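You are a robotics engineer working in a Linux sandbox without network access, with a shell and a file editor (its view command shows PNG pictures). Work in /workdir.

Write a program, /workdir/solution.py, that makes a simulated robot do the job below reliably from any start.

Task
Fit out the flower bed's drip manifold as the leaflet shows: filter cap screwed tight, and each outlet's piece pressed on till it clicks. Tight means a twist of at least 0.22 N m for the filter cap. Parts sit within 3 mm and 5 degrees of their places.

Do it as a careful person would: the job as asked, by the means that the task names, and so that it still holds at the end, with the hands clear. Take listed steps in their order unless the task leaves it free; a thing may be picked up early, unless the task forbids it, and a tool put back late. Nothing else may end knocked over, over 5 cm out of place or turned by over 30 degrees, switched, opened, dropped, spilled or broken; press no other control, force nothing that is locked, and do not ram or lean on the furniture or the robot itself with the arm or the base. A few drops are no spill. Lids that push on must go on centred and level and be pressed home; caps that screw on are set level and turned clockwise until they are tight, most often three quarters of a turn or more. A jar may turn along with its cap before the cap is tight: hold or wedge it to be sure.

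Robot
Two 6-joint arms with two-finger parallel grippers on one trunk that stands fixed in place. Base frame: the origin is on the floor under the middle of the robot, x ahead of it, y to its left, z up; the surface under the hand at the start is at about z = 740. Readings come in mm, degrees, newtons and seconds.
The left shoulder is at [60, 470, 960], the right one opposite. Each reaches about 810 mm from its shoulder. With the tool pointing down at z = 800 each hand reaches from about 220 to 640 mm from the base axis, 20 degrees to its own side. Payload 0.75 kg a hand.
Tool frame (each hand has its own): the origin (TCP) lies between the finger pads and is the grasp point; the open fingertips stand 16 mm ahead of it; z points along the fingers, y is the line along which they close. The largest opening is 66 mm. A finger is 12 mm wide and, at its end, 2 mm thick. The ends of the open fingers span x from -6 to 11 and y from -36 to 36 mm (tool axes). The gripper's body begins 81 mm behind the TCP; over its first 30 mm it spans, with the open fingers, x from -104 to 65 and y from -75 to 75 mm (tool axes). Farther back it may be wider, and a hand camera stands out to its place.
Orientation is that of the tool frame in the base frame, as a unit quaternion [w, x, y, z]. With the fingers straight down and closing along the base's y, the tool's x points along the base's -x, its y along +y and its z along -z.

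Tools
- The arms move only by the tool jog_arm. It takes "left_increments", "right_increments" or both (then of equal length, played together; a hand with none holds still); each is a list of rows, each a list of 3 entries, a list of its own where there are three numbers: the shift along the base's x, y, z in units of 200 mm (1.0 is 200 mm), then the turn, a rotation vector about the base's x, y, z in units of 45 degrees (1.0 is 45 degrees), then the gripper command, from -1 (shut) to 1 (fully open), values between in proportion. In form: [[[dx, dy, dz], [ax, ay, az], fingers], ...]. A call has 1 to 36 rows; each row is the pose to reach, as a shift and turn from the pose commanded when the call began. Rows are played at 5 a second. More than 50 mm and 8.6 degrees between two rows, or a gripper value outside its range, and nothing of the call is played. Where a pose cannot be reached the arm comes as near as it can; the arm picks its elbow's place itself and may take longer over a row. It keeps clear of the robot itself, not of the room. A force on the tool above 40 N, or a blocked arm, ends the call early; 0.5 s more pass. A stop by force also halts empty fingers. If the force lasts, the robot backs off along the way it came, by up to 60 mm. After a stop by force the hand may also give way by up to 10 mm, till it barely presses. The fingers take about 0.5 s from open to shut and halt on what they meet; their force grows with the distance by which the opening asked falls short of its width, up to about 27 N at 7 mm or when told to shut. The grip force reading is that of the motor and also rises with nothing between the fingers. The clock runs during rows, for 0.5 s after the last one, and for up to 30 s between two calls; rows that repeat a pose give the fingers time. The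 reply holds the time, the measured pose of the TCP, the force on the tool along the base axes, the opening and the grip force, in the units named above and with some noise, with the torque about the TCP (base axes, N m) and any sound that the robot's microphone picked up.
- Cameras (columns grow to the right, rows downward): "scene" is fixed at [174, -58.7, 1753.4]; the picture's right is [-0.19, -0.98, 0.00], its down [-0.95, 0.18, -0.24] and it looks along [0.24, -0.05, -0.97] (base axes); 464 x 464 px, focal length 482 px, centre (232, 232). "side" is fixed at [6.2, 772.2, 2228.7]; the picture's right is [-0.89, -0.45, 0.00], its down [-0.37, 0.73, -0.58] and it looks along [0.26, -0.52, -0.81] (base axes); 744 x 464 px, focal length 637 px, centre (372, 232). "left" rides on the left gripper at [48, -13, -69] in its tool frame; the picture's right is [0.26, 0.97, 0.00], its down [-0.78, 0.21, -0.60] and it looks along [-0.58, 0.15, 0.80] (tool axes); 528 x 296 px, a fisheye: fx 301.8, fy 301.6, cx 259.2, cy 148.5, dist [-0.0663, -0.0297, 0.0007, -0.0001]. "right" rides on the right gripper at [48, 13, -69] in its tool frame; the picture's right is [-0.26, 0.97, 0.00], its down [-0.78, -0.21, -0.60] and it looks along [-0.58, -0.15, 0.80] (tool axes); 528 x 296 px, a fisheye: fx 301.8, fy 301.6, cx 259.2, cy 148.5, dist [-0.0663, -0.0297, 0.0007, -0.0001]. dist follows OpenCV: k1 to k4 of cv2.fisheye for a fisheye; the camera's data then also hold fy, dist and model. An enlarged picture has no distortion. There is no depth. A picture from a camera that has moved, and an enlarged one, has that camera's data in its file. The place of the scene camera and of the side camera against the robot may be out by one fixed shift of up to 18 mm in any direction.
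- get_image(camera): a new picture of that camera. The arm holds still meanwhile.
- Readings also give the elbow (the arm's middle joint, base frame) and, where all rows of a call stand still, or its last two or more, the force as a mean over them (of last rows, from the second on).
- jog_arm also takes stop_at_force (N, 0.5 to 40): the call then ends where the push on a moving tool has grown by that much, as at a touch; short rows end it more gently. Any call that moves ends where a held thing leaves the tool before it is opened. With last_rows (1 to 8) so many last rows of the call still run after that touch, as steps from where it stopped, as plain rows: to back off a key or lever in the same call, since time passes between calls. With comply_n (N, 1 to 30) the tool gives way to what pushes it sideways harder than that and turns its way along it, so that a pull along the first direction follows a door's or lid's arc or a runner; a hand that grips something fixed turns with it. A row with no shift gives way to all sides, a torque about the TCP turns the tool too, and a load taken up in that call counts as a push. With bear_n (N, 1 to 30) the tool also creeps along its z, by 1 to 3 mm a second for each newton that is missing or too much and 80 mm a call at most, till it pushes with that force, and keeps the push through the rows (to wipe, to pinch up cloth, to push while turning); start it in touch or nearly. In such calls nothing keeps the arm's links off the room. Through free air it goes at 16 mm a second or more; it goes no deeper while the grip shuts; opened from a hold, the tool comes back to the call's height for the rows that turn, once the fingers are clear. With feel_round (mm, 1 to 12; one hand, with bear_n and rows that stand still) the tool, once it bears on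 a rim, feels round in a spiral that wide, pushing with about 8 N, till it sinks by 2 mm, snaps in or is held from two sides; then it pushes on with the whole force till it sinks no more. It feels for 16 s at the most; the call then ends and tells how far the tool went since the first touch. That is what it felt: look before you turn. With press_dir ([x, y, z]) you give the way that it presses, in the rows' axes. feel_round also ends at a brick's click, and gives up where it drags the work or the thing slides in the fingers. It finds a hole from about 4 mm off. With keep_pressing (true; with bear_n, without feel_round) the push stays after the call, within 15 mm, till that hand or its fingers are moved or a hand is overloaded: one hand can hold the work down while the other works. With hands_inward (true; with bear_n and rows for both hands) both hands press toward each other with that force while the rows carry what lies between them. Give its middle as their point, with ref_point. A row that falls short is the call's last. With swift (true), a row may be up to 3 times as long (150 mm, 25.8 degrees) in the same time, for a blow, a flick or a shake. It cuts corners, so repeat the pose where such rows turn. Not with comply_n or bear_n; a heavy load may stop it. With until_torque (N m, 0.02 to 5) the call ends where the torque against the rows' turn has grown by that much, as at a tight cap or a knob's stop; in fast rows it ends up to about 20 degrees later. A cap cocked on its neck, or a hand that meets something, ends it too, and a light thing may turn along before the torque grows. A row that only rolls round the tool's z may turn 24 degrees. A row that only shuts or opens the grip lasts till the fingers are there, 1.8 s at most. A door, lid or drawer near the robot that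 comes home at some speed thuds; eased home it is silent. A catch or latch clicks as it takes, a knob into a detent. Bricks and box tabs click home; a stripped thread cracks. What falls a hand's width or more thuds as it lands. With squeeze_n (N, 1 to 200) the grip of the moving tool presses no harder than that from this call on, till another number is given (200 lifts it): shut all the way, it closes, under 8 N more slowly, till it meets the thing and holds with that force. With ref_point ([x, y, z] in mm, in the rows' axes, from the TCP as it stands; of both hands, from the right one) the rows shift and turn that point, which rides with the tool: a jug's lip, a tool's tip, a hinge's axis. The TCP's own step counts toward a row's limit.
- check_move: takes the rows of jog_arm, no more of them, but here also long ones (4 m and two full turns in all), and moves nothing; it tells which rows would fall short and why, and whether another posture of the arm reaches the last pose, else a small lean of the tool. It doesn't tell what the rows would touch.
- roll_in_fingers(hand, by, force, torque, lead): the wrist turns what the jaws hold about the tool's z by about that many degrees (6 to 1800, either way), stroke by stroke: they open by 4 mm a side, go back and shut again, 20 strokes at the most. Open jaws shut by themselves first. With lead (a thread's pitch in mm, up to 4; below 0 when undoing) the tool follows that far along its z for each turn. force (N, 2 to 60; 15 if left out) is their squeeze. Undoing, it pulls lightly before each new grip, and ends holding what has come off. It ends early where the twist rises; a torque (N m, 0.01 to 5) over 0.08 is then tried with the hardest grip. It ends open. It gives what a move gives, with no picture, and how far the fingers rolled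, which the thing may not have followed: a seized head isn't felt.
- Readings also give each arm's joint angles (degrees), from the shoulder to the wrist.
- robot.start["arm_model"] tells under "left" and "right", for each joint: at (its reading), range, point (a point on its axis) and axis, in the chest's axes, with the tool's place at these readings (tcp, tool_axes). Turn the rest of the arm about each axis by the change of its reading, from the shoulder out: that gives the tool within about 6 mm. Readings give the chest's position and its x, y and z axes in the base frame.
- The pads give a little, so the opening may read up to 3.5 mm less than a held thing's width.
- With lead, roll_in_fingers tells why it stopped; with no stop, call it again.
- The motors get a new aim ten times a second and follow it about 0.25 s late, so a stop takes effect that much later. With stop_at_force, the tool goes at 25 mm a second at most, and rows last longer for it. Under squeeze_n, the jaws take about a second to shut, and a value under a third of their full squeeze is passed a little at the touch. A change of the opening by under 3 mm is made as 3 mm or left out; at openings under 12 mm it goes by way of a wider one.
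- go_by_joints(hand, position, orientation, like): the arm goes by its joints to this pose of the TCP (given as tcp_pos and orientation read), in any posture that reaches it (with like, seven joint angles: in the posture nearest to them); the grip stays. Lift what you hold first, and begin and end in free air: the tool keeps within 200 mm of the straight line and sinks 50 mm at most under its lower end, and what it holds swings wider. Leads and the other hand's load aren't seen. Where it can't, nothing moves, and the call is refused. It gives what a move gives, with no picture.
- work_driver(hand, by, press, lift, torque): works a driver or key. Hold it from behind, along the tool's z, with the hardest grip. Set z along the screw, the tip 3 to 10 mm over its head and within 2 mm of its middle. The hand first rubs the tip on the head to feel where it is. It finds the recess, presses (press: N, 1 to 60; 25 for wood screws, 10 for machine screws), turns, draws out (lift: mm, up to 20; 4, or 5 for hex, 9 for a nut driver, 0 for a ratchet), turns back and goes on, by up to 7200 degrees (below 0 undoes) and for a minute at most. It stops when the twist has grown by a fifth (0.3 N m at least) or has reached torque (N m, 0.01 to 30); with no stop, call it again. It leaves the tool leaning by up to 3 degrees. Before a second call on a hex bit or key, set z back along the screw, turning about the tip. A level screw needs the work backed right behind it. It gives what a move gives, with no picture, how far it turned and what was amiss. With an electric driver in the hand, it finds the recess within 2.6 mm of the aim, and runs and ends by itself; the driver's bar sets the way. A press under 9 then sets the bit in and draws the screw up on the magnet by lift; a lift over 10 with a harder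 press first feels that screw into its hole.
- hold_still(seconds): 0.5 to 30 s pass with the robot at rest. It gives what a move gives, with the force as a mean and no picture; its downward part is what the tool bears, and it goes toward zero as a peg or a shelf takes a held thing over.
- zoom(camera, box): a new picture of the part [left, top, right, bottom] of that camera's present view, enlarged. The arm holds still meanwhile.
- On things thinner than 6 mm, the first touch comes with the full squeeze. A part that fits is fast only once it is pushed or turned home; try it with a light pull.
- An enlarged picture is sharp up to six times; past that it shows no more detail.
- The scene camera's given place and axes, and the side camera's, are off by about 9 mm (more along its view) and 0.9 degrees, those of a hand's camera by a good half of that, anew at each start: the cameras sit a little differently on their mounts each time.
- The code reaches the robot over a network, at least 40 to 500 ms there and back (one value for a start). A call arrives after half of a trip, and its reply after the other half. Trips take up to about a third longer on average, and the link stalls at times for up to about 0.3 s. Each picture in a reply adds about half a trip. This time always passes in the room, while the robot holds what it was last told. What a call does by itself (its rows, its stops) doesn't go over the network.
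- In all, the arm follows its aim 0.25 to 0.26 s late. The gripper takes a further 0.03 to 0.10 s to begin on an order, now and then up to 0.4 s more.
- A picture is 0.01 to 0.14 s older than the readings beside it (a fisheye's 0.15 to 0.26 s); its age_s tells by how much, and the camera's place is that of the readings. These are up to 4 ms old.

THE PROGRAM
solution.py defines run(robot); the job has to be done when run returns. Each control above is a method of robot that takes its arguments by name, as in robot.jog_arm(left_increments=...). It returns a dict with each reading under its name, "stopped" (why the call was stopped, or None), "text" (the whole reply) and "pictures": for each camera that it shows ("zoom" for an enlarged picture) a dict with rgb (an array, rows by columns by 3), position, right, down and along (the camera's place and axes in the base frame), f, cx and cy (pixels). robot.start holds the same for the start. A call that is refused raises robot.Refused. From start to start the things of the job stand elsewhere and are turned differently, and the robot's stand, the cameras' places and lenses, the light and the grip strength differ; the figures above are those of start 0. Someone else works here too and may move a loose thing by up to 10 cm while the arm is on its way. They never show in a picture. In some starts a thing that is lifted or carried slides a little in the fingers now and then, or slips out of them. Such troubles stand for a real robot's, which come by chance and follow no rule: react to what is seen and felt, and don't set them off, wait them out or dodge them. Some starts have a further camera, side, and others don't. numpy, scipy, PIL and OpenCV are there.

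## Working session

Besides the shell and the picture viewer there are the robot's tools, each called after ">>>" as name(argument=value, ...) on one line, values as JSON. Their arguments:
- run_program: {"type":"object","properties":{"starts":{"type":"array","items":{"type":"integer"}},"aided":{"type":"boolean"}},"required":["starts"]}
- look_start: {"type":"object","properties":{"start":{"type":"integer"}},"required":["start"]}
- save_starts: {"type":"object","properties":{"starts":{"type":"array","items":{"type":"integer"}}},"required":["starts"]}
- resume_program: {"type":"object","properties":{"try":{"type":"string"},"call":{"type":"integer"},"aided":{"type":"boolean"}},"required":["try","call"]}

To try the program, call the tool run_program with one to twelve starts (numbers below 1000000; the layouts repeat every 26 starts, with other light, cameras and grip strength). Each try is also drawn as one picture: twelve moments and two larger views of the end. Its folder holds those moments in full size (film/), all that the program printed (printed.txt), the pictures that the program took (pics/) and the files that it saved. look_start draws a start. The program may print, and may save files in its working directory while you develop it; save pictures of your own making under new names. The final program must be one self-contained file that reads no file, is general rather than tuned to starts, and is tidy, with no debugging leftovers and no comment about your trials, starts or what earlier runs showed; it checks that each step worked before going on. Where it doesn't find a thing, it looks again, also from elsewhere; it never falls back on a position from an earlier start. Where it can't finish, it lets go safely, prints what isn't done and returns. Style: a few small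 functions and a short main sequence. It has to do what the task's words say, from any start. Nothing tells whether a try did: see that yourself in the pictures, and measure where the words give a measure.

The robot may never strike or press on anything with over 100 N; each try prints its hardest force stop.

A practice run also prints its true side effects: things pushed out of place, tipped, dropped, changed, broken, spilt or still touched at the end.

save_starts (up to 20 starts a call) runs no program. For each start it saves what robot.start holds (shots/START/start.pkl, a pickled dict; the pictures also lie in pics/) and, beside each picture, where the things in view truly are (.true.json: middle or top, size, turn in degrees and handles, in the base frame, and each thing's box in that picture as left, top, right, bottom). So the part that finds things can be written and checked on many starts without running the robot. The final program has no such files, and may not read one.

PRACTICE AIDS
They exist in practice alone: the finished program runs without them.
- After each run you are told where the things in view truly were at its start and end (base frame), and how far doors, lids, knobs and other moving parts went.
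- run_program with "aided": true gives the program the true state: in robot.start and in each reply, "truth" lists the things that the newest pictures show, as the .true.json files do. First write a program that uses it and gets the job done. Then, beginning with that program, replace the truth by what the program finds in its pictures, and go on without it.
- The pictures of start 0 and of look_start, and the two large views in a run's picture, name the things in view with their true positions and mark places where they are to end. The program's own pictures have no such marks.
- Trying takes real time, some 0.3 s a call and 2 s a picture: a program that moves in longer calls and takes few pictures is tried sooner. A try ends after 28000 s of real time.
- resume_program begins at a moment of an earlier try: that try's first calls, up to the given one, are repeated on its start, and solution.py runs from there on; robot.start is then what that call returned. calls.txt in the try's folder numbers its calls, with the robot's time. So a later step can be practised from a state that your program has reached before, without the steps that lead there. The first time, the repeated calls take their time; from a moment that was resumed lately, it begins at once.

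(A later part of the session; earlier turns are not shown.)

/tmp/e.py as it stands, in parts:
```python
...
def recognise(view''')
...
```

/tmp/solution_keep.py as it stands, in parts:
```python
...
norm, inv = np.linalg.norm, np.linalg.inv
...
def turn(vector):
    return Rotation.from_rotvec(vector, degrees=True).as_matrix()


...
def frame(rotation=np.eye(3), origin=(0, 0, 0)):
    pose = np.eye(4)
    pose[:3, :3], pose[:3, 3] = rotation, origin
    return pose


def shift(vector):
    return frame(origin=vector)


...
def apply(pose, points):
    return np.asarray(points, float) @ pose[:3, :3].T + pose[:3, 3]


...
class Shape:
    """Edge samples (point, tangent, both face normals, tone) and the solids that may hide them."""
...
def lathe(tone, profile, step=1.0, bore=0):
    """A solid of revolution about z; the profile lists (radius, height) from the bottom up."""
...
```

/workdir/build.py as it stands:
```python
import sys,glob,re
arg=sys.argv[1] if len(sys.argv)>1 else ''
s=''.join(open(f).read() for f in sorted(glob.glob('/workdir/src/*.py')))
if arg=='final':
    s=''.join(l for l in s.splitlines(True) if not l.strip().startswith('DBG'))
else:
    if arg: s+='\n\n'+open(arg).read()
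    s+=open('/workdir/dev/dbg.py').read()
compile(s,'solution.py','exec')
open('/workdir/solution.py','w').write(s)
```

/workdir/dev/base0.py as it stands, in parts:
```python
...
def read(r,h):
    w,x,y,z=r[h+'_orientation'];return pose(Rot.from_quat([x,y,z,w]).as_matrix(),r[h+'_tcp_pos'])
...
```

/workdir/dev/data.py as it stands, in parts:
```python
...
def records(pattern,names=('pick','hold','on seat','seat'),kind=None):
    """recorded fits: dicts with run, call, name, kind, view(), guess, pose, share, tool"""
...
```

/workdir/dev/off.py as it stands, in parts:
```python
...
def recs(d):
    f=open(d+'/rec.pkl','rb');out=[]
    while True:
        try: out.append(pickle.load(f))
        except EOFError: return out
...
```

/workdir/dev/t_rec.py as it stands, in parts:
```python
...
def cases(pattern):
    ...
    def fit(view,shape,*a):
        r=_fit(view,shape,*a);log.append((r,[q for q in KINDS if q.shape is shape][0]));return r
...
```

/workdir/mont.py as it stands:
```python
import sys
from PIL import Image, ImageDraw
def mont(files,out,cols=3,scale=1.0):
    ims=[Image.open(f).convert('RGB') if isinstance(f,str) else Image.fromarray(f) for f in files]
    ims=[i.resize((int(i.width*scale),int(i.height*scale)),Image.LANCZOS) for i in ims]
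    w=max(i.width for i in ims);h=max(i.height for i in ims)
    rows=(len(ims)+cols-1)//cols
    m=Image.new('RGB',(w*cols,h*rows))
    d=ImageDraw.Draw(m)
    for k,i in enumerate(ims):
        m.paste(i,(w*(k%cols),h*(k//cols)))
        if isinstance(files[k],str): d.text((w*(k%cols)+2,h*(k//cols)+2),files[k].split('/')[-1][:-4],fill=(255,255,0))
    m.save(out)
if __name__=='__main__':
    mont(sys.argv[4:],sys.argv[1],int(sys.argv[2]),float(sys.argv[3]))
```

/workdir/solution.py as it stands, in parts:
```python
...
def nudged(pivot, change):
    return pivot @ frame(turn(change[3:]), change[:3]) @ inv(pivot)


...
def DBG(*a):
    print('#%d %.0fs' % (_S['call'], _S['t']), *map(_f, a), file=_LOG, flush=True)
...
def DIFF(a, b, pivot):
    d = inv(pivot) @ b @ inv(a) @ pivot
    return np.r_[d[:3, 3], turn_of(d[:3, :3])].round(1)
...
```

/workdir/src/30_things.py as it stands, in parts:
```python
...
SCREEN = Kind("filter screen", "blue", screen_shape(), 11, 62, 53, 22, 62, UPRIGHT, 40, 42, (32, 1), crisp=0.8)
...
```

View /workdir/v/a.png

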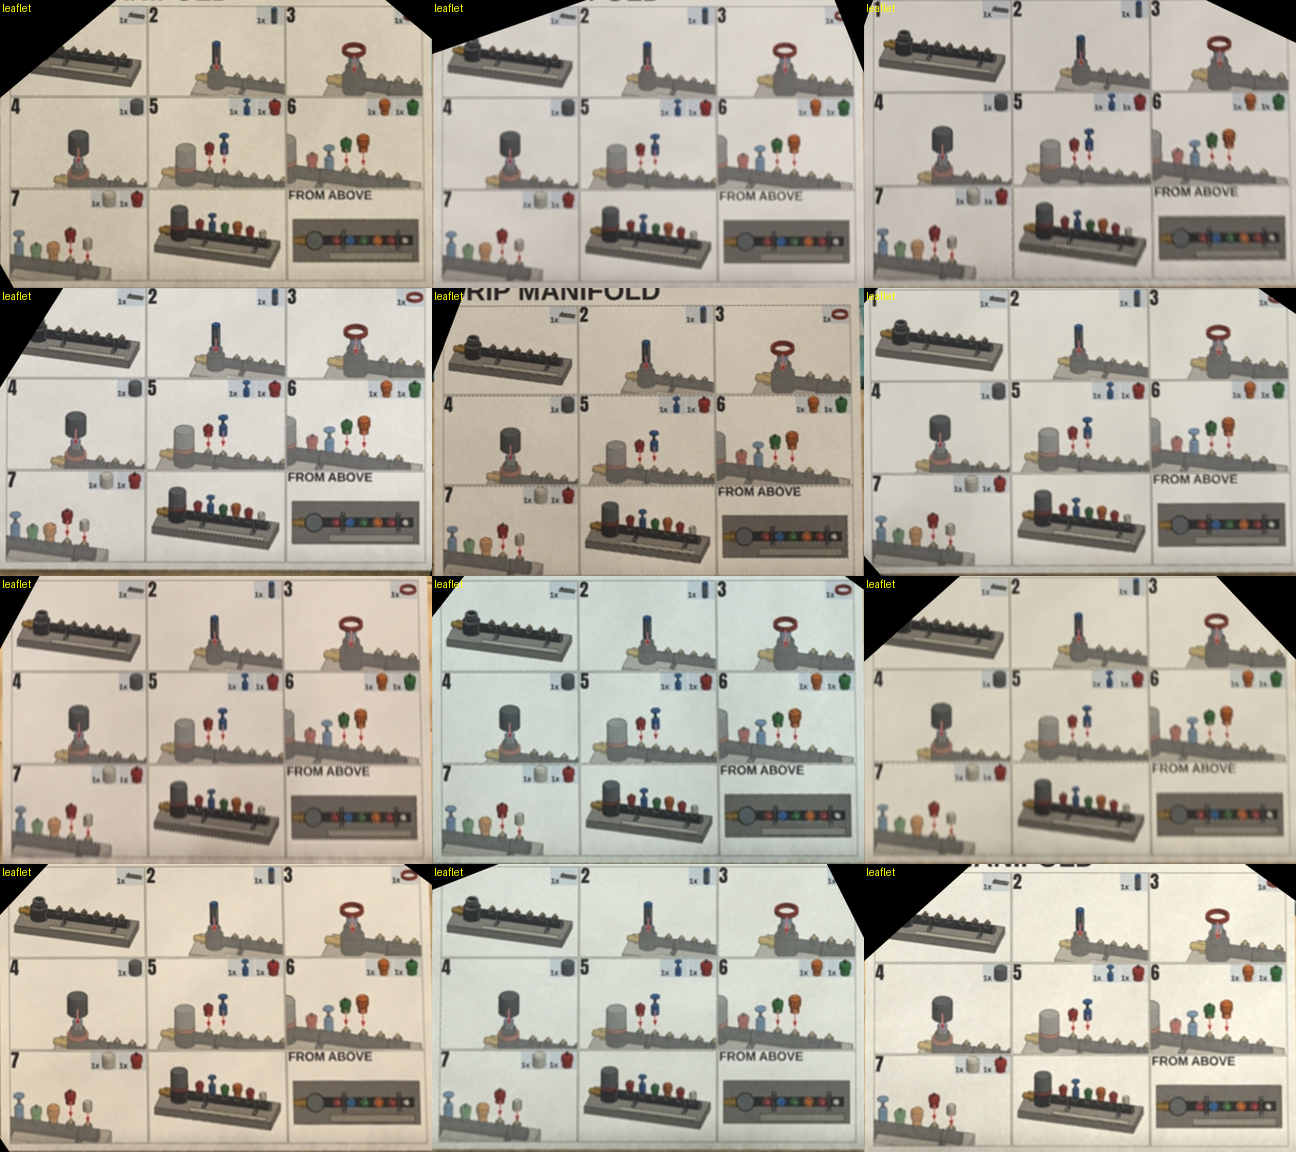

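>>> run_program(starts=[538,547,580,607,634,661,688,715,742,775,802,830], aided=true)

```text
start 538: the program ran to its end; ended at 1145 s after 515 calls; force stops 0; side effects: none; picture: runs/030_start538/film.png
truly, at the start (base frame, mm): drip manifold middle [495.0, 94.0, 781.0], turned -1.0 degrees; filter screen middle [386.0, -71.0, 771.0], turned 120.0 degrees; sealing ring middle [444.0, 217.0, 744.0], turned -138.0 degrees; filter cap middle [585.0, 208.0, 762.0], turned 179.0 degrees; dripper middle [389.0, -134.0, 751.0], turned -34.0 degrees; sprayer middle [545.0, -390.0, 750.0], turned -146.0 degrees; dripper middle [382.0, -316.0, 751.0], turned -140.0 degrees; bubbler middle [556.0, -141.0, 752.0], turned -57.0 degrees; dripper middle [535.0, -269.0, 751.0], turned -125.0 degrees; stopper middle [471.0, -274.0, 749.0], turned 21.0 degrees
truly, at the end (base frame, mm): drip manifold middle [496.0, 92.0, 781.0], turned -1.0 degrees; filter screen middle [388.0, 94.0, 811.0], turned 56.0 degrees; sealing ring middle [389.0, 93.0, 804.0], turned 173.0 degrees; filter cap middle [388.0, 94.0, 830.0], turned -124.0 degrees; dripper middle [446.0, 93.0, 815.0], turned -87.0 degrees; sprayer middle [482.0, 92.0, 824.0], turned -106.0 degrees; dripper middle [518.0, 92.0, 815.0], turned -98.0 degrees; bubbler middle [554.0, 92.0, 817.0], turned 72.0 degrees; dripper middle [590.0, 91.0, 815.0], turned 108.0 degrees; stopper middle [626.0, 91.0, 809.0], turned 64.0 degrees
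The filter cap stopped at a twist of 0.66 N m.
Done: the filter cap is tight and all six pieces have clicked home.

start 547: the program ran to its end; ended at 1022 s after 462 calls; force stops 0; side effects: none; picture: runs/030_start547/film.png
truly, at the start (base frame, mm): drip manifold middle [519.0, 42.0, 781.0], turned -62.0 degrees; filter screen middle [560.0, 257.0, 771.0], turned -57.0 degrees; sealing ring middle [464.0, 260.0, 744.0], turned -85.0 degrees; filter cap middle [464.0, 350.0, 762.0], turned 119.0 degrees; dripper middle [449.0, -383.0, 751.0], turned 114.0 degrees; sprayer middle [344.0, -264.0, 750.0], turned 168.0 degrees; dripper middle [490.0, -233.0, 751.0], turned 79.0 degrees; bubbler middle [334.0, -13.0, 752.0], turned -22.0 degrees; dripper middle [403.0, -241.0, 751.0], turned -20.0 degrees; stopper middle [625.0, -211.0, 749.0], turned 79.0 degrees
truly, at the end (base frame, mm): drip manifold middle [519.0, 41.0, 781.0], turned -62.0 degrees; filter screen middle [468.0, 137.0, 811.0], turned -75.0 degrees; sealing ring middle [468.0, 136.0, 804.0], turned -75.0 degrees; filter cap middle [468.0, 137.0, 830.0], turned -35.0 degrees; dripper middle [563.0, -42.0, 815.0], turned -103.0 degrees; sprayer middle [512.0, 54.0, 824.0], turned -114.0 degrees; dripper middle [529.0, 22.0, 815.0], turned -106.0 degrees; bubbler middle [546.0, -10.0, 817.0], turned -107.0 degrees; dripper middle [495.0, 86.0, 815.0], turned -103.0 degrees; stopper middle [579.0, -74.0, 809.0], turned 140.0 degrees
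The filter cap stopped at a twist of 0.77 N m.
Done: the filter cap is tight and all six pieces have clicked home.

start 580: the program ran to its end; ended at 1214 s after 538 calls; force stops 0; side effects: none; picture: runs/030_start580/film.png
truly, at the start (base frame, mm): drip manifold middle [363.0, -140.0, 781.0], turned 137.0 degrees; filter screen middle [506.0, 97.0, 771.0], turned -24.0 degrees; sealing ring middle [420.0, 206.0, 744.0], turned 173.0 degrees; filter cap middle [637.0, 233.0, 762.0], turned 167.0 degrees; dripper middle [625.0, -356.0, 751.0], turned 116.0 degrees; sprayer middle [575.0, -99.0, 750.0], turned 100.0 degrees; dripper middle [552.0, -494.0, 751.0], turned 64.0 degrees; bubbler middle [381.0, -423.0, 752.0], turned 173.0 degrees; dripper middle [623.0, -274.0, 751.0], turned -35.0 degrees; stopper middle [630.0, -127.0, 749.0], turned 127.0 degrees
truly, at the end (base frame, mm): drip manifold middle [364.0, -139.0, 781.0], turned 137.0 degrees; filter screen middle [443.0, -212.0, 811.0], turned -118.0 degrees; sealing ring middle [443.0, -212.0, 804.0], turned -145.0 degrees; filter cap middle [443.0, -212.0, 830.0], turned 90.0 degrees; dripper middle [400.0, -173.0, 815.0], turned 171.0 degrees; sprayer middle [374.0, -149.0, 824.0], turned 147.0 degrees; dripper middle [348.0, -124.0, 815.0], turned 158.0 degrees; bubbler middle [321.0, -100.0, 817.0], turned 151.0 degrees; dripper middle [295.0, -75.0, 815.0], turned 178.0 degrees; stopper middle [268.0, -51.0, 809.0], turned 74.0 degrees
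The filter cap stopped at a twist of 0.66 N m.
Done: the filter cap is tight and all six pieces have clicked home.

start 607: the program ran to its end; ended at 1041 s after 492 calls; force stops 0; side effects: none; picture: runs/030_start607/film.png
truly, at the start (base frame, mm): drip manifold middle [501.0, -17.0, 781.0], turned -88.0 degrees; filter screen middle [368.0, 120.0, 771.0], turned 25.0 degrees; sealing ring middle [362.0, 66.0, 744.0], turned -1.0 degrees; filter cap middle [426.0, 266.0, 762.0], turned -166.0 degrees; dripper middle [329.0, -41.0, 751.0], turned 89.0 degrees; sprayer middle [509.0, -407.0, 750.0], turned -33.0 degrees; dripper middle [525.0, -244.0, 751.0], turned 157.0 degrees; bubbler middle [334.0, -97.0, 752.0], turned -86.0 degrees; dripper middle [411.0, -218.0, 751.0], turned 42.0 degrees; stopper middle [381.0, -377.0, 749.0], turned -129.0 degrees
truly, at the end (base frame, mm): drip manifold middle [501.0, -16.0, 781.0], turned -88.0 degrees; filter screen middle [497.0, 93.0, 811.0], turned -74.0 degrees; sealing ring middle [497.0, 91.0, 804.0], turned -39.0 degrees; filter cap middle [496.0, 92.0, 830.0], turned 27.0 degrees; dripper middle [499.0, 34.0, 815.0], turned -152.0 degrees; sprayer middle [500.0, -2.0, 824.0], turned 177.0 degrees; dripper middle [502.0, -38.0, 815.0], turned 180.0 degrees; bubbler middle [503.0, -74.0, 817.0], turned -86.0 degrees; dripper middle [505.0, -110.0, 815.0], turned -73.0 degrees; stopper middle [506.0, -146.0, 809.0], turned -25.0 degrees
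The filter cap stopped at a twist of 0.66 N m.
Done: the filter cap is tight and all six pieces have clicked home.

start 634: the program ran to its end; ended at 1118 s after 486 calls; force stops 0; side effects: none; picture: runs/030_start634/film.png
truly, at the start (base frame, mm): drip manifold middle [462.0, 49.0, 781.0], turned -158.0 degrees; filter screen middle [548.0, 359.0, 771.0], turned -28.0 degrees; sealing ring middle [616.0, 324.0, 744.0], turned 10.0 degrees; filter cap middle [465.0, 284.0, 762.0], turned -176.0 degrees; dripper middle [520.0, -299.0, 751.0], turned -18.0 degrees; sprayer middle [612.0, -159.0, 750.0], turned -30.0 degrees; dripper middle [398.0, -134.0, 751.0], turned -135.0 degrees; bubbler middle [548.0, -110.0, 752.0], turned 27.0 degrees; dripper middle [373.0, -326.0, 751.0], turned -110.0 degrees; stopper middle [498.0, -129.0, 749.0], turned 138.0 degrees
truly, at the end (base frame, mm): drip manifold middle [462.0, 49.0, 781.0], turned -159.0 degrees; filter screen middle [562.0, 89.0, 811.0], turned -148.0 degrees; sealing ring middle [562.0, 88.0, 804.0], turned -90.0 degrees; filter cap middle [562.0, 88.0, 830.0], turned 75.0 degrees; dripper middle [374.0, 14.0, 815.0], turned -159.0 degrees; sprayer middle [475.0, 54.0, 824.0], turned -106.0 degrees; dripper middle [441.0, 41.0, 815.0], turned -91.0 degrees; bubbler middle [408.0, 28.0, 817.0], turned -177.0 degrees; dripper middle [508.0, 67.0, 815.0], turned -99.0 degrees; stopper middle [341.0, 1.0, 809.0], turned 124.0 degrees
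The filter cap stopped at a twist of 0.84 N m.
Done: the filter cap is tight and all six pieces have clicked home.

start 661: the program ran to its end; ended at 1199 s after 486 calls; force stops 0; side effects: none; picture: runs/030_start661/film.png
truly, at the start (base frame, mm): drip manifold middle [490.0, 0.0, 781.0], turned -90.0 degrees; filter screen middle [539.0, 198.0, 771.0], turned -7.0 degrees; sealing ring middle [278.0, 15.0, 744.0], turned -111.0 degrees; filter cap middle [489.0, 304.0, 762.0], turned 137.0 degrees; dripper middle [641.0, -289.0, 751.0], turned 36.0 degrees; sprayer middle [285.0, -331.0, 750.0], turned 32.0 degrees; dripper middle [380.0, 105.0, 751.0], turned -103.0 degrees; bubbler middle [566.0, -304.0, 752.0], turned 14.0 degrees; dripper middle [315.0, -270.0, 751.0], turned 57.0 degrees; stopper middle [361.0, -97.0, 749.0], turned 131.0 degrees
truly, at the end (base frame, mm): drip manifold middle [490.0, 0.0, 781.0], turned -90.0 degrees; filter screen middle [490.0, 109.0, 811.0], turned -96.0 degrees; sealing ring middle [490.0, 108.0, 804.0], turned -11.0 degrees; filter cap middle [490.0, 108.0, 830.0], turned -73.0 degrees; dripper middle [490.0, 50.0, 815.0], turned -152.0 degrees; sprayer middle [490.0, 14.0, 824.0], turned 175.0 degrees; dripper middle [490.0, -22.0, 815.0], turned 179.0 degrees; bubbler middle [490.0, -58.0, 817.0], turned -78.0 degrees; dripper middle [490.0, -94.0, 815.0], turned -113.0 degrees; stopper middle [490.0, -130.0, 809.0], turned -19.0 degrees
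The filter cap stopped at a twist of 0.84 N m.
Done: the filter cap is tight and all six pieces have clicked home.

start 688: the program ran to its end; ended at 1350 s after 530 calls; force stops 0; side effects: none; picture: runs/030_start688/film.png
truly, at the start (base frame, mm): drip manifold middle [404.0, -27.0, 781.0], turned 137.0 degrees; filter screen middle [437.0, 331.0, 771.0], turned -157.0 degrees; sealing ring middle [473.0, 270.0, 744.0], turned -73.0 degrees; filter cap middle [666.0, 170.0, 762.0], turned 82.0 degrees; dripper middle [473.0, -222.0, 751.0], turned 169.0 degrees; sprayer middle [406.0, -408.0, 750.0], turned -80.0 degrees; dripper middle [639.0, -94.0, 751.0], turned 126.0 degrees; bubbler middle [709.0, -401.0, 752.0], turned 20.0 degrees; dripper middle [516.0, -444.0, 751.0], turned 6.0 degrees; stopper middle [307.0, -257.0, 749.0], turned -167.0 degrees
truly, at the end (base frame, mm): drip manifold middle [405.0, -27.0, 781.0], turned 137.0 degrees; filter screen middle [485.0, -99.0, 811.0], turned -122.0 degrees; sealing ring middle [485.0, -100.0, 804.0], turned -52.0 degrees; filter cap middle [484.0, -100.0, 830.0], turned 80.0 degrees; dripper middle [336.0, 37.0, 815.0], turned 180.0 degrees; sprayer middle [415.0, -36.0, 824.0], turned 159.0 degrees; dripper middle [389.0, -12.0, 815.0], turned -170.0 degrees; bubbler middle [362.0, 12.0, 817.0], turned 180.0 degrees; dripper middle [442.0, -61.0, 815.0], turned 157.0 degrees; stopper middle [309.0, 61.0, 809.0], turned -35.0 degrees
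The filter cap stopped at a twist of 0.62 N m.
Done: the filter cap is tight and all six pieces have clicked home.

start 715: the program ran to its end; ended at 1369 s after 542 calls; force stops 0; side effects: none; picture: runs/030_start715/film.png
truly, at the start (base frame, mm): drip manifold middle [502.0, 212.0, 781.0], turned -86.0 degrees; filter screen middle [569.0, 580.0, 771.0], turned 157.0 degrees; sealing ring middle [379.0, 194.0, 744.0], turned -167.0 degrees; filter cap middle [390.0, 583.0, 762.0], turned 42.0 degrees; dripper middle [545.0, -104.0, 751.0], turned -17.0 degrees; sprayer middle [379.0, -229.0, 750.0], turned -167.0 degrees; dripper middle [617.0, 64.0, 751.0], turned -50.0 degrees; bubbler middle [416.0, -36.0, 752.0], turned -78.0 degrees; dripper middle [564.0, 10.0, 751.0], turned 1.0 degrees; stopper middle [569.0, -188.0, 749.0], turned 106.0 degrees
truly, at the end (base frame, mm): drip manifold middle [502.0, 212.0, 781.0], turned -86.0 degrees; filter screen middle [495.0, 319.0, 811.0], turned -34.0 degrees; sealing ring middle [493.0, 320.0, 804.0], turned 131.0 degrees; filter cap middle [494.0, 320.0, 830.0], turned -86.0 degrees; dripper middle [509.0, 118.0, 815.0], turned -146.0 degrees; sprayer middle [501.0, 226.0, 824.0], turned -138.0 degrees; dripper middle [504.0, 190.0, 815.0], turned -131.0 degrees; bubbler middle [507.0, 154.0, 817.0], turned -145.0 degrees; dripper middle [499.0, 262.0, 815.0], turned -135.0 degrees; stopper middle [512.0, 82.0, 809.0], turned 88.0 degrees
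The filter cap stopped at a twist of 0.64 N m.
Done: the filter cap is tight and all six pieces have clicked home.

start 742: the program ran to its end; ended at 1185 s after 512 calls; force stops 0; side effects: none; picture: runs/030_start742/film.png
truly, at the start (base frame, mm): drip manifold middle [435.0, -28.0, 781.0], turned -5.0 degrees; filter screen middle [349.0, 148.0, 771.0], turned -123.0 degrees; sealing ring middle [570.0, 309.0, 744.0], turned -55.0 degrees; filter cap middle [485.0, 155.0, 762.0], turned -37.0 degrees; dripper middle [509.0, -452.0, 751.0], turned 80.0 degrees; sprayer middle [381.0, -209.0, 750.0], turned -7.0 degrees; dripper middle [513.0, -139.0, 751.0], turned -38.0 degrees; bubbler middle [517.0, -384.0, 752.0], turned 112.0 degrees; dripper middle [467.0, -335.0, 751.0], turned 71.0 degrees; stopper middle [518.0, -267.0, 749.0], turned -78.0 degrees; manifold leaflet middle [730.0, -107.0, 873.0], turned -90.0 degrees
truly, at the end (base frame, mm): drip manifold middle [435.0, -29.0, 781.0], turned -5.0 degrees; filter screen middle [328.0, -21.0, 811.0], turned 107.0 degrees; sealing ring middle [327.0, -20.0, 804.0], turned -103.0 degrees; filter cap middle [328.0, -20.0, 830.0], turned -62.0 degrees; dripper middle [385.0, -25.0, 815.0], turned -64.0 degrees; sprayer middle [421.0, -28.0, 824.0], turned -83.0 degrees; dripper middle [457.0, -30.0, 815.0], turned -69.0 degrees; bubbler middle [493.0, -33.0, 817.0], turned -89.0 degrees; dripper middle [529.0, -36.0, 815.0], turned -78.0 degrees; stopper middle [565.0, -39.0, 809.0], turned 53.0 degrees
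The filter cap stopped at a twist of 0.77 N m.
Done: the filter cap is tight and all six pieces have clicked home.

start 775: the program ran to its end; ended at 1360 s after 582 calls; force stops 0; side effects: none; picture: runs/030_start775/film.png
truly, at the start (base frame, mm): drip manifold middle [498.0, -123.0, 781.0], turned 83.0 degrees; filter screen middle [550.0, 93.0, 771.0], turned 90.0 degrees; sealing ring middle [368.0, 190.0, 744.0], turned 105.0 degrees; filter cap middle [479.0, 238.0, 762.0], turned 169.0 degrees; dripper middle [476.0, -335.0, 751.0], turned 137.0 degrees; sprayer middle [374.0, -399.0, 750.0], turned -114.0 degrees; dripper middle [609.0, -59.0, 751.0], turned -108.0 degrees; bubbler middle [348.0, -180.0, 752.0], turned 75.0 degrees; dripper middle [577.0, -370.0, 751.0], turned -50.0 degrees; stopper middle [681.0, -326.0, 749.0], turned -111.0 degrees
truly, at the end (base frame, mm): drip manifold middle [498.0, -123.0, 781.0], turned 83.0 degrees; filter screen middle [486.0, -230.0, 811.0], turned -7.0 degrees; sealing ring middle [484.0, -230.0, 804.0], turned -170.0 degrees; filter cap middle [485.0, -230.0, 830.0], turned -76.0 degrees; dripper middle [492.0, -173.0, 815.0], turned 141.0 degrees; sprayer middle [497.0, -137.0, 824.0], turned 138.0 degrees; dripper middle [501.0, -101.0, 815.0], turned 174.0 degrees; bubbler middle [506.0, -66.0, 817.0], turned 159.0 degrees; dripper middle [510.0, -30.0, 815.0], turned 165.0 degrees; stopper middle [515.0, 6.0, 809.0], turned -78.0 degrees
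The filter cap stopped at a twist of 0.70 N m.
Done: the filter cap is tight and all six pieces have clicked home.

start 802: the program ran to its end; ended at 1210 s after 512 calls; force stops 1, the hardest at 40 N; side effects: none; picture: runs/030_start802/film.png
truly, at the start (base frame, mm): drip manifold middle [451.0, 9.0, 781.0], turned 0.0 degrees; filter screen middle [428.0, 164.0, 771.0], turned -124.0 degrees; sealing ring middle [459.0, 235.0, 744.0], turned 52.0 degrees; filter cap middle [574.0, 247.0, 762.0], turned -112.0 degrees; dripper middle [538.0, -262.0, 751.0], turned 147.0 degrees; sprayer middle [354.0, -124.0, 750.0], turned 3.0 degrees; dripper middle [609.0, -350.0, 751.0], turned -104.0 degrees; bubbler middle [308.0, -265.0, 752.0], turned -30.0 degrees; dripper middle [707.0, -371.0, 751.0], turned -101.0 degrees; stopper middle [466.0, -521.0, 749.0], turned -25.0 degrees
truly, at the end (base frame, mm): drip manifold middle [450.0, 10.0, 781.0], turned 0.0 degrees; filter screen middle [342.0, 11.0, 811.0], turned -16.0 degrees; sealing ring middle [343.0, 11.0, 804.0], turned 141.0 degrees; filter cap middle [342.0, 11.0, 830.0], turned 108.0 degrees; dripper middle [544.0, 9.0, 815.0], turned -96.0 degrees; sprayer middle [436.0, 10.0, 824.0], turned -95.0 degrees; dripper middle [472.0, 10.0, 815.0], turned -93.0 degrees; bubbler middle [508.0, 9.0, 817.0], turned -77.0 degrees; dripper middle [400.0, 10.0, 815.0], turned -72.0 degrees; stopper middle [580.0, 9.0, 809.0], turned 133.0 degrees
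The filter cap stopped at a twist of 0.97 N m.
Setback: the red dripper has not clicked
Done: the filter cap is tight and all six pieces have clicked home.

start 830: the program ran to its end; ended at 1212 s after 479 calls; force stops 0; side effects: none; picture: runs/030_start830/film.png
truly, at the start (base frame, mm): drip manifold middle [428.0, 5.0, 781.0], turned -1.0 degrees; filter screen middle [535.0, 261.0, 771.0], turned -135.0 degrees; sealing ring middle [613.0, 178.0, 744.0], turned -64.0 degrees; filter cap middle [488.0, 144.0, 762.0], turned 92.0 degrees; dripper middle [651.0, -224.0, 751.0], turned -130.0 degrees; sprayer middle [351.0, -305.0, 750.0], turned -111.0 degrees; dripper middle [502.0, -253.0, 751.0], turned -164.0 degrees; bubbler middle [580.0, -124.0, 752.0], turned -150.0 degrees; dripper middle [237.0, -348.0, 751.0], turned 166.0 degrees; stopper middle [532.0, -369.0, 749.0], turned -149.0 degrees
truly, at the end (base frame, mm): drip manifold middle [428.0, 4.0, 781.0], turned -1.0 degrees; filter screen middle [321.0, 5.0, 811.0], turned 91.0 degrees; sealing ring middle [320.0, 4.0, 804.0], turned 4.0 degrees; filter cap middle [320.0, 5.0, 830.0], turned 93.0 degrees; dripper middle [522.0, 3.0, 815.0], turned -79.0 degrees; sprayer middle [414.0, 4.0, 824.0], turned -86.0 degrees; dripper middle [450.0, 4.0, 815.0], turned -82.0 degrees; bubbler middle [486.0, 3.0, 817.0], turned -69.0 degrees; dripper middle [378.0, 5.0, 815.0], turned -56.0 degrees; stopper middle [558.0, 2.0, 809.0], turned -164.0 degrees
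The filter cap stopped at a twist of 0.52 N m.
Done: the filter cap is tight and all six pieces have clicked home.
```

```bash
cd /workdir; cat > dev/t_end.py <<'E'
exec(open('/workdir/dev/off.py').read())
for d in sorted(glob.glob('/workdir/runs/'+sys.argv[1])):
    last={};M=None
    for n,c,x in recs(d):
        if n!='truth': continue
        for t in x:
            if t['name']=='drip manifold': M=frame(turn(t['yaw']*Z),(*t['centre'][:2],740))
        for t in x:
            if M is None or 'manifold' in t['name']: continue
            p=apply(inv(M),t['centre'])
            if abs(p[1])<8 and 55<p[2]<100: last[(t['name'],int(round((p[0]+50)/36)))]=(p,t['tilt'])
    print(d.split('/')[-1],len(last),' '.join('%s:%.0f/%d'%(k[0].split()[-1][:3],norm(p[:2]-(max(-108,-50+36*k[1]),0)),t) for k,(p,t) in sorted(last.items(),key=lambda kv:kv[0][1])))
E
python3 dev/t_end.py '030*'; python3 dev/t_end.py '029*'; grep -v " mv " runs/030_start802/log.txt | grep -E "press|TEXT|poise|SETBACK|on seat" | grep -B9 -A9 "SETBACK" | cut -c1-150; grep -h -A1 "heard: snap" runs/0{26,27,28,29,30}_start*/log.txt | grep " press " | awk '{print $4}' | sort -n | uniq -c
```

```text
030_start538 9 scr:0/0 rin:1/0 cap:0/0 dri:0/0 spr:0/0 dri:0/0 bub:1/0 dri:1/0 sto:1/0
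030_start547 9 scr:1/0 rin:0/0 cap:1/0 dri:1/0 spr:1/0 dri:1/0 bub:0/0 dri:0/0 sto:1/0
030_start580 9 scr:1/0 rin:1/0 cap:1/0 dri:1/0 spr:1/0 dri:0/0 bub:1/0 dri:0/0 sto:1/0
030_start607 10 scr:1/0 rin:1/0 cap:1/0 dri:0/0 spr:1/0 dri:0/0 bub:0/0 dri:1/0 sto:0/0 sto:14/0
030_start634 9 scr:2/0 rin:1/0 cap:1/0 dri:1/0 spr:0/0 dri:0/0 bub:0/0 dri:1/0 sto:1/0
030_start661 9 scr:1/0 rin:0/0 cap:0/0 dri:0/0 spr:0/0 dri:0/0 bub:0/0 dri:0/0 sto:0/0
030_start688 9 scr:2/0 rin:1/0 cap:1/0 dri:0/0 spr:1/0 dri:0/0 bub:1/0 dri:0/0 sto:1/0
030_start715 9 scr:1/0 rin:1/0 cap:1/0 dri:1/0 spr:0/0 dri:0/0 bub:1/0 dri:0/0 sto:1/0
030_start742 9 scr:2/0 rin:1/0 cap:1/0 dri:0/0 spr:0/0 dri:1/0 bub:1/0 dri:1/0 sto:1/0
030_start775 9 scr:1/0 rin:1/0 cap:0/0 dri:0/0 spr:1/0 dri:0/0 bub:1/0 dri:1/0 sto:1/0
030_start802 9 scr:1/0 rin:1/0 cap:1/0 dri:0/0 spr:0/0 dri:0/0 bub:1/0 dri:1/0 sto:1/0
030_start830 9 scr:1/0 rin:2/0 cap:1/0 dri:0/0 spr:0/0 dri:0/0 bub:0/0 dri:1/0 sto:0/0
029_start356 9 scr:0/0 rin:1/0 cap:0/0 dri:0/0 spr:1/0 dri:0/0 bub:0/0 dri:1/0 sto:0/0
029_start390 9 scr:1/0 rin:0/0 cap:0/0 dri:0/0 spr:1/0 dri:0/0 bub:0/0 dri:1/0 sto:0/0
029_start417 9 scr:1/0 rin:0/0 cap:1/0 dri:1/0 spr:1/0 dri:1/0 bub:1/0 dri:2/0 sto:2/0
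029_start423 9 scr:0/180 rin:1/0 cap:1/0 dri:0/0 spr:1/0 dri:1/0 bub:0/0 dri:1/0 sto:0/0
#420 979s TEXT right ['heard: snap']
#420 979s press 13 [ 0.19 -0.77 -1.3 ] [3.68, 4.27, 18.72]
#442 1032s poise right 0.50 44.00
#445 1036s on seat red dripper 0.82 253.57 [-0.1 -0.3  1.3  0.1  0.   0. ]
#448 1045s press 8 [ 0.05 -0.14  0.11] [5.07, 3.78, 11.86]
#449 1048s press 13 [-0.1  -1.39 -0.3 ] [-0.57, -0.8, 17.74]
#450 1050s press 19 [-0.08 -1.52 -0.45] [6.03, 3.39, 24.32]
#451 1052s press 25 [ 0.02 -1.36 -0.76] [13.23, 8.84, 31.34]
#452 1054s TEXT right ['stopped in row 5 (right hand): the force on the tool passed its limit at 40 N (the readings are from after the stop); the comm
#454 1058s SETBACK the red dripper has not clicked
#464 1075s poise left 0.26 44.00
#468 1090s on seat red dripper 0.83 257.85 [-0.3  0.3  2.2 -0.4 -0.  -0. ]
#473 1104s press 8 [ 0.24  0.53 -0.33] [-3.68, 2.96, 12.63]
#474 1106s TEXT left ['heard: snap']
#474 1106s press 13 [ 0.45  0.67 -1.6 ] [2.58, -2.99, 16.11]
#501 1179s poise right 0.47 44.00
#504 1182s on seat stopper 0.97 175.31 [-0.3 -0.6  1.4  0.2 -0.1 -0. ]
#508 1193s press 8 [0.32 0.65 0.35] [3.17, 1.77, 12.3]
#509 1195s TEXT right ['heard: snap']
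     63 8
    158 13
     35 19
```

```bash
cd /workdir && python3 mont.py v/a.png 4 0.6 $(ls runs/029_start423/*on_seat.jpg | head -1) $(ls runs/028_start163/*on_seat.jpg | head -1) $(ls runs/029_start423/*pick.jpg | sed -n '5p;7p')
```

```text
(no output)
```

View /workdir/v/a.png

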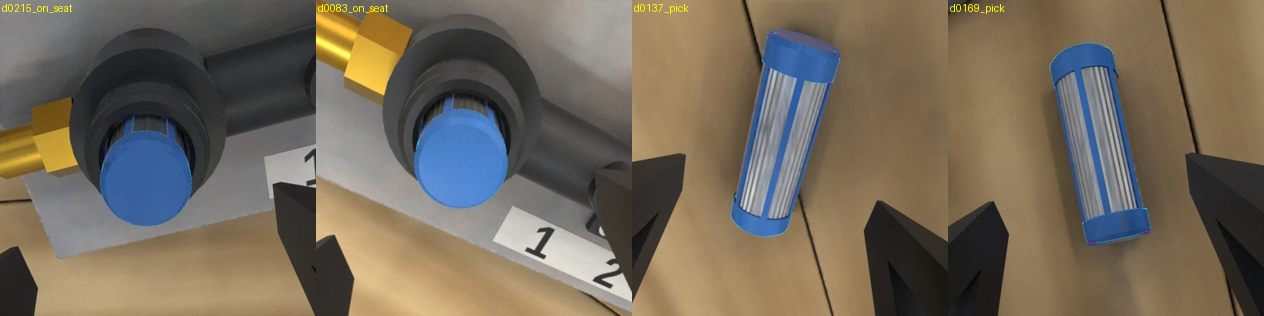

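```bash
cd /workdir && cat > dev/t_scr.py <<'E'
__name__='x';exec(open('/workdir/dev/t_rec.py').read())
def make(r,h):
    ends = lathe("blue", [(11, 0), (11, 7)], 0.6) + lathe("blue", [(11, 55), (11, 62-h), (r, 62)], 0.6)
    return Shape(ends.edges, ends.solids + lathe("blue", [(10.8, 7), (10.8, 55)], 20).solids)
R=[(r['view'](),r) for r in records('030_start[56]*',('pick',),[SCREEN])+records('029_start[34][51]*',('pick',),[SCREEN])]
for nm,sh in [('old',SCREEN.shape)]+[((r,h),make(r,h)) for r,h in ((10,1),(9.5,1.5),(9.5,1),(9,2))]:
    print(nm,[round(float(fit(v,sh,r['pose'],(1,1,1,1,1,1)).share),2) for v,r in R])
sh=make(9.5,1.5)
for name,v,near,k,share in cases('029_start*'):
    if k is not SCREEN: continue
    p=recognise(v,[SCREEN],near,near[2]-14)
    if p.stands: continue
    print(name,[(q[:3,2].round(1),round(float(fit(v,sh,q,(1,1,1,0,0,2),shift(p.middle)).share),2)) for q in (p.pose,p.reversed)])
E
python3 dev/t_scr.py; grep -h "TOPPLED filter screen" runs/029*/log.txt
```

```text
old [0.86, 0.73, 0.77, 0.79, 0.82, 0.77, 0.8, 0.71, 0.85, 0.74, 0.82]
(10, 1) [0.87, 0.71, 0.77, 0.79, 0.83, 0.77, 0.8, 0.71, 0.81, 0.74, 0.79]
(9.5, 1.5) [0.83, 0.7, 0.71, 0.76, 0.77, 0.74, 0.77, 0.69, 0.77, 0.74, 0.78]
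(9.5, 1) [0.87, 0.71, 0.65, 0.79, 0.83, 0.77, 0.73, 0.6, 0.76, 0.67, 0.78]
(9, 2) [0.77, 0.68, 0.65, 0.72, 0.7, 0.68, 0.71, 0.64, 0.82, 0.7, 0.76]
029/356#125 [(array([ 1., -0.,  0.]), 0.71), (array([-1.,  0., -0.]), 0.68)]
029/390#113 [(array([-0.,  1.,  0.]), 0.68), (array([ 0., -1., -0.]), 0.62)]
029/417#125 [(array([-0.,  1.,  0.]), 0.64), (array([ 0., -1., -0.]), 0.59)]
029/423#126 [(array([0.5, 0.9, 0. ]), 0.62), (array([-0.5, -0.9, -0. ]), 0.6)]
#84 241s TOPPLED filter screen [405.46 -44.24 753.12] [-1. -0. -0.]
#86 248s TOPPLED filter screen [539.98 135.1  752.94] [-0.  1. -0.]
#86 255s TOPPLED filter screen [586.26 269.89 751.78] [-0.  1.  0.]
#88 238s TOPPLED filter screen [360.89 178.94 753.44] [-0.5  -0.87  0.  ]
```

```bash
cd /workdir && python3 - <<'E'
s=open('build.py').read()
s=s.replace("""startswith('DBG'))
""","""startswith('DBG'))
    s=re.sub(r'    result = (Fit\\(nudged.*)\\n    return result\\n',r'    return \\1\\n',s)
""")
open('build.py','w').write(s)
E
python3 build.py final && python3 - <<'E'
import ast,re,collections
s=open('/workdir/solution.py').read();t=ast.parse(s)
print(len(s.splitlines()),'lines; long:',[(i+1,len(l)) for i,l in enumerate(s.splitlines()) if len(l)>120])
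words=collections.Counter(re.findall(r'\w+',s))
names={n.name for n in ast.walk(t) if isinstance(n,(ast.FunctionDef,ast.ClassDef))}|{n.id for n in ast.walk(t) if isinstance(n,ast.Name) and isinstance(n.ctx,ast.Store)}|{a.asname or a.name for n in ast.walk(t) if isinstance(n,(ast.Import,ast.ImportFrom)) for a in n.names}|{n.attr for n in ast.walk(t) if isinstance(n,ast.Attribute) and isinstance(n.ctx,ast.Store)}
print('once:',[n for n in names if words[n]<2])
for f in ast.walk(t):
    if isinstance(f,ast.FunctionDef):
        st={n.id for n in ast.walk(f) if isinstance(n,ast.Name) and isinstance(n.ctx,ast.Store)}|{a.arg for a in f.args.args}
        ld={n.id for n in ast.walk(f) if isinstance(n,ast.Name) and isinstance(n.ctx,ast.Load)}
        if st-ld-{'_','self'}: print(f.name,st-ld)
        if f.end_lineno-f.lineno>24: print('long',f.name,f.end_lineno-f.lineno)
print(re.findall(r'.*(?:DBG|truth|open\(|trial|layout|DIFF).*',s))
E
grep -n "#" solution.py | cut -c1-170
```

```text
1592 lines; long: [(196, 121), (499, 122), (671, 123), (679, 125), (688, 121), (790, 127), (932, 124), (1020, 121), (1038, 121), (1173, 124), (1228, 122), (1286, 122), (1287, 121)]
once: ['run', '__add__']
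long pick 25
long route 28
[]
13:# ---------------------------------------------------------------- geometry (mm, degrees)
71:# ---------------------------------------------------------------- shapes of the things
168:    waist: float                        # the height at which it is gripped
169:    width: float                        # its width there
170:    face: float                         # the height of the face that the fingertips press on
171:    slants: tuple = (60, 70, 52, 80)    # the fingers' angles to its axis, the best first
172:    seat: float = 60                    # the height of its open end over the table when it is set on
173:    entry: float = 9                    # how far above that it first meets the manifold
174:    stages: tuple = (1.2,)              # the heights over the seat by which it is lowered
175:    shut: float = 0                     # the opening that is asked for to hold it
176:    span: float = 0                     # the opening with which it is pressed
177:    crisp: float = 1                    # the share of its outline that shows well from afar
207:# The manifold's frame lies under the middle of its slab, with x from the filter to outlet 6.
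217:# The leaflet's frame lies at the middle of its lower edge, with x pointing away from the robot.
222:# ---------------------------------------------------------------- fitting shapes to pictures
381:# ---------------------------------------------------------------- arm kinematics
426:# ---------------------------------------------------------------- keeping clear of things
481:# ---------------------------------------------------------------- moving an arm
486:PACE = (30, 48, 75), (5, 10, 48)    # mm a row by elbow angle: a stretched arm has to go slowly
712:# ---------------------------------------------------------------- finding the things
717:    trust: float = 1.0      # how sure it is that it lies there
718:    fast: bool = False      # it is right home on its seat
719:    missed: int = 0         # how often it was looked for there in vain
1019:        for seat in [seat for seat in self.fitted if seat.missed]:    # it is empty if its part lies on the table
1064:# ---------------------------------------------------------------- choosing grasps
1066:PINCHES = ((1, PAD, 0), (0.7, np.array([4.5, 0, 13]), 2))    # liking, point of the pads, height over the waist
1200:# ---------------------------------------------------------------- handling a part
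1254:    if kind is RING:    # it is so flat that the fingertips have to rest on the table
1398:# ---------------------------------------------------------------- making a part fast
1399:LEAD = 3 / 360      # mm that the cap sinks for each degree
1400:TIGHT = 0.3         # N m beyond what the free cap reads: a margin over the 0.22 that is asked for
1539:# ---------------------------------------------------------------- the job
1577:        finally:    # after a setback too, for the part may have slipped onto its seat
```

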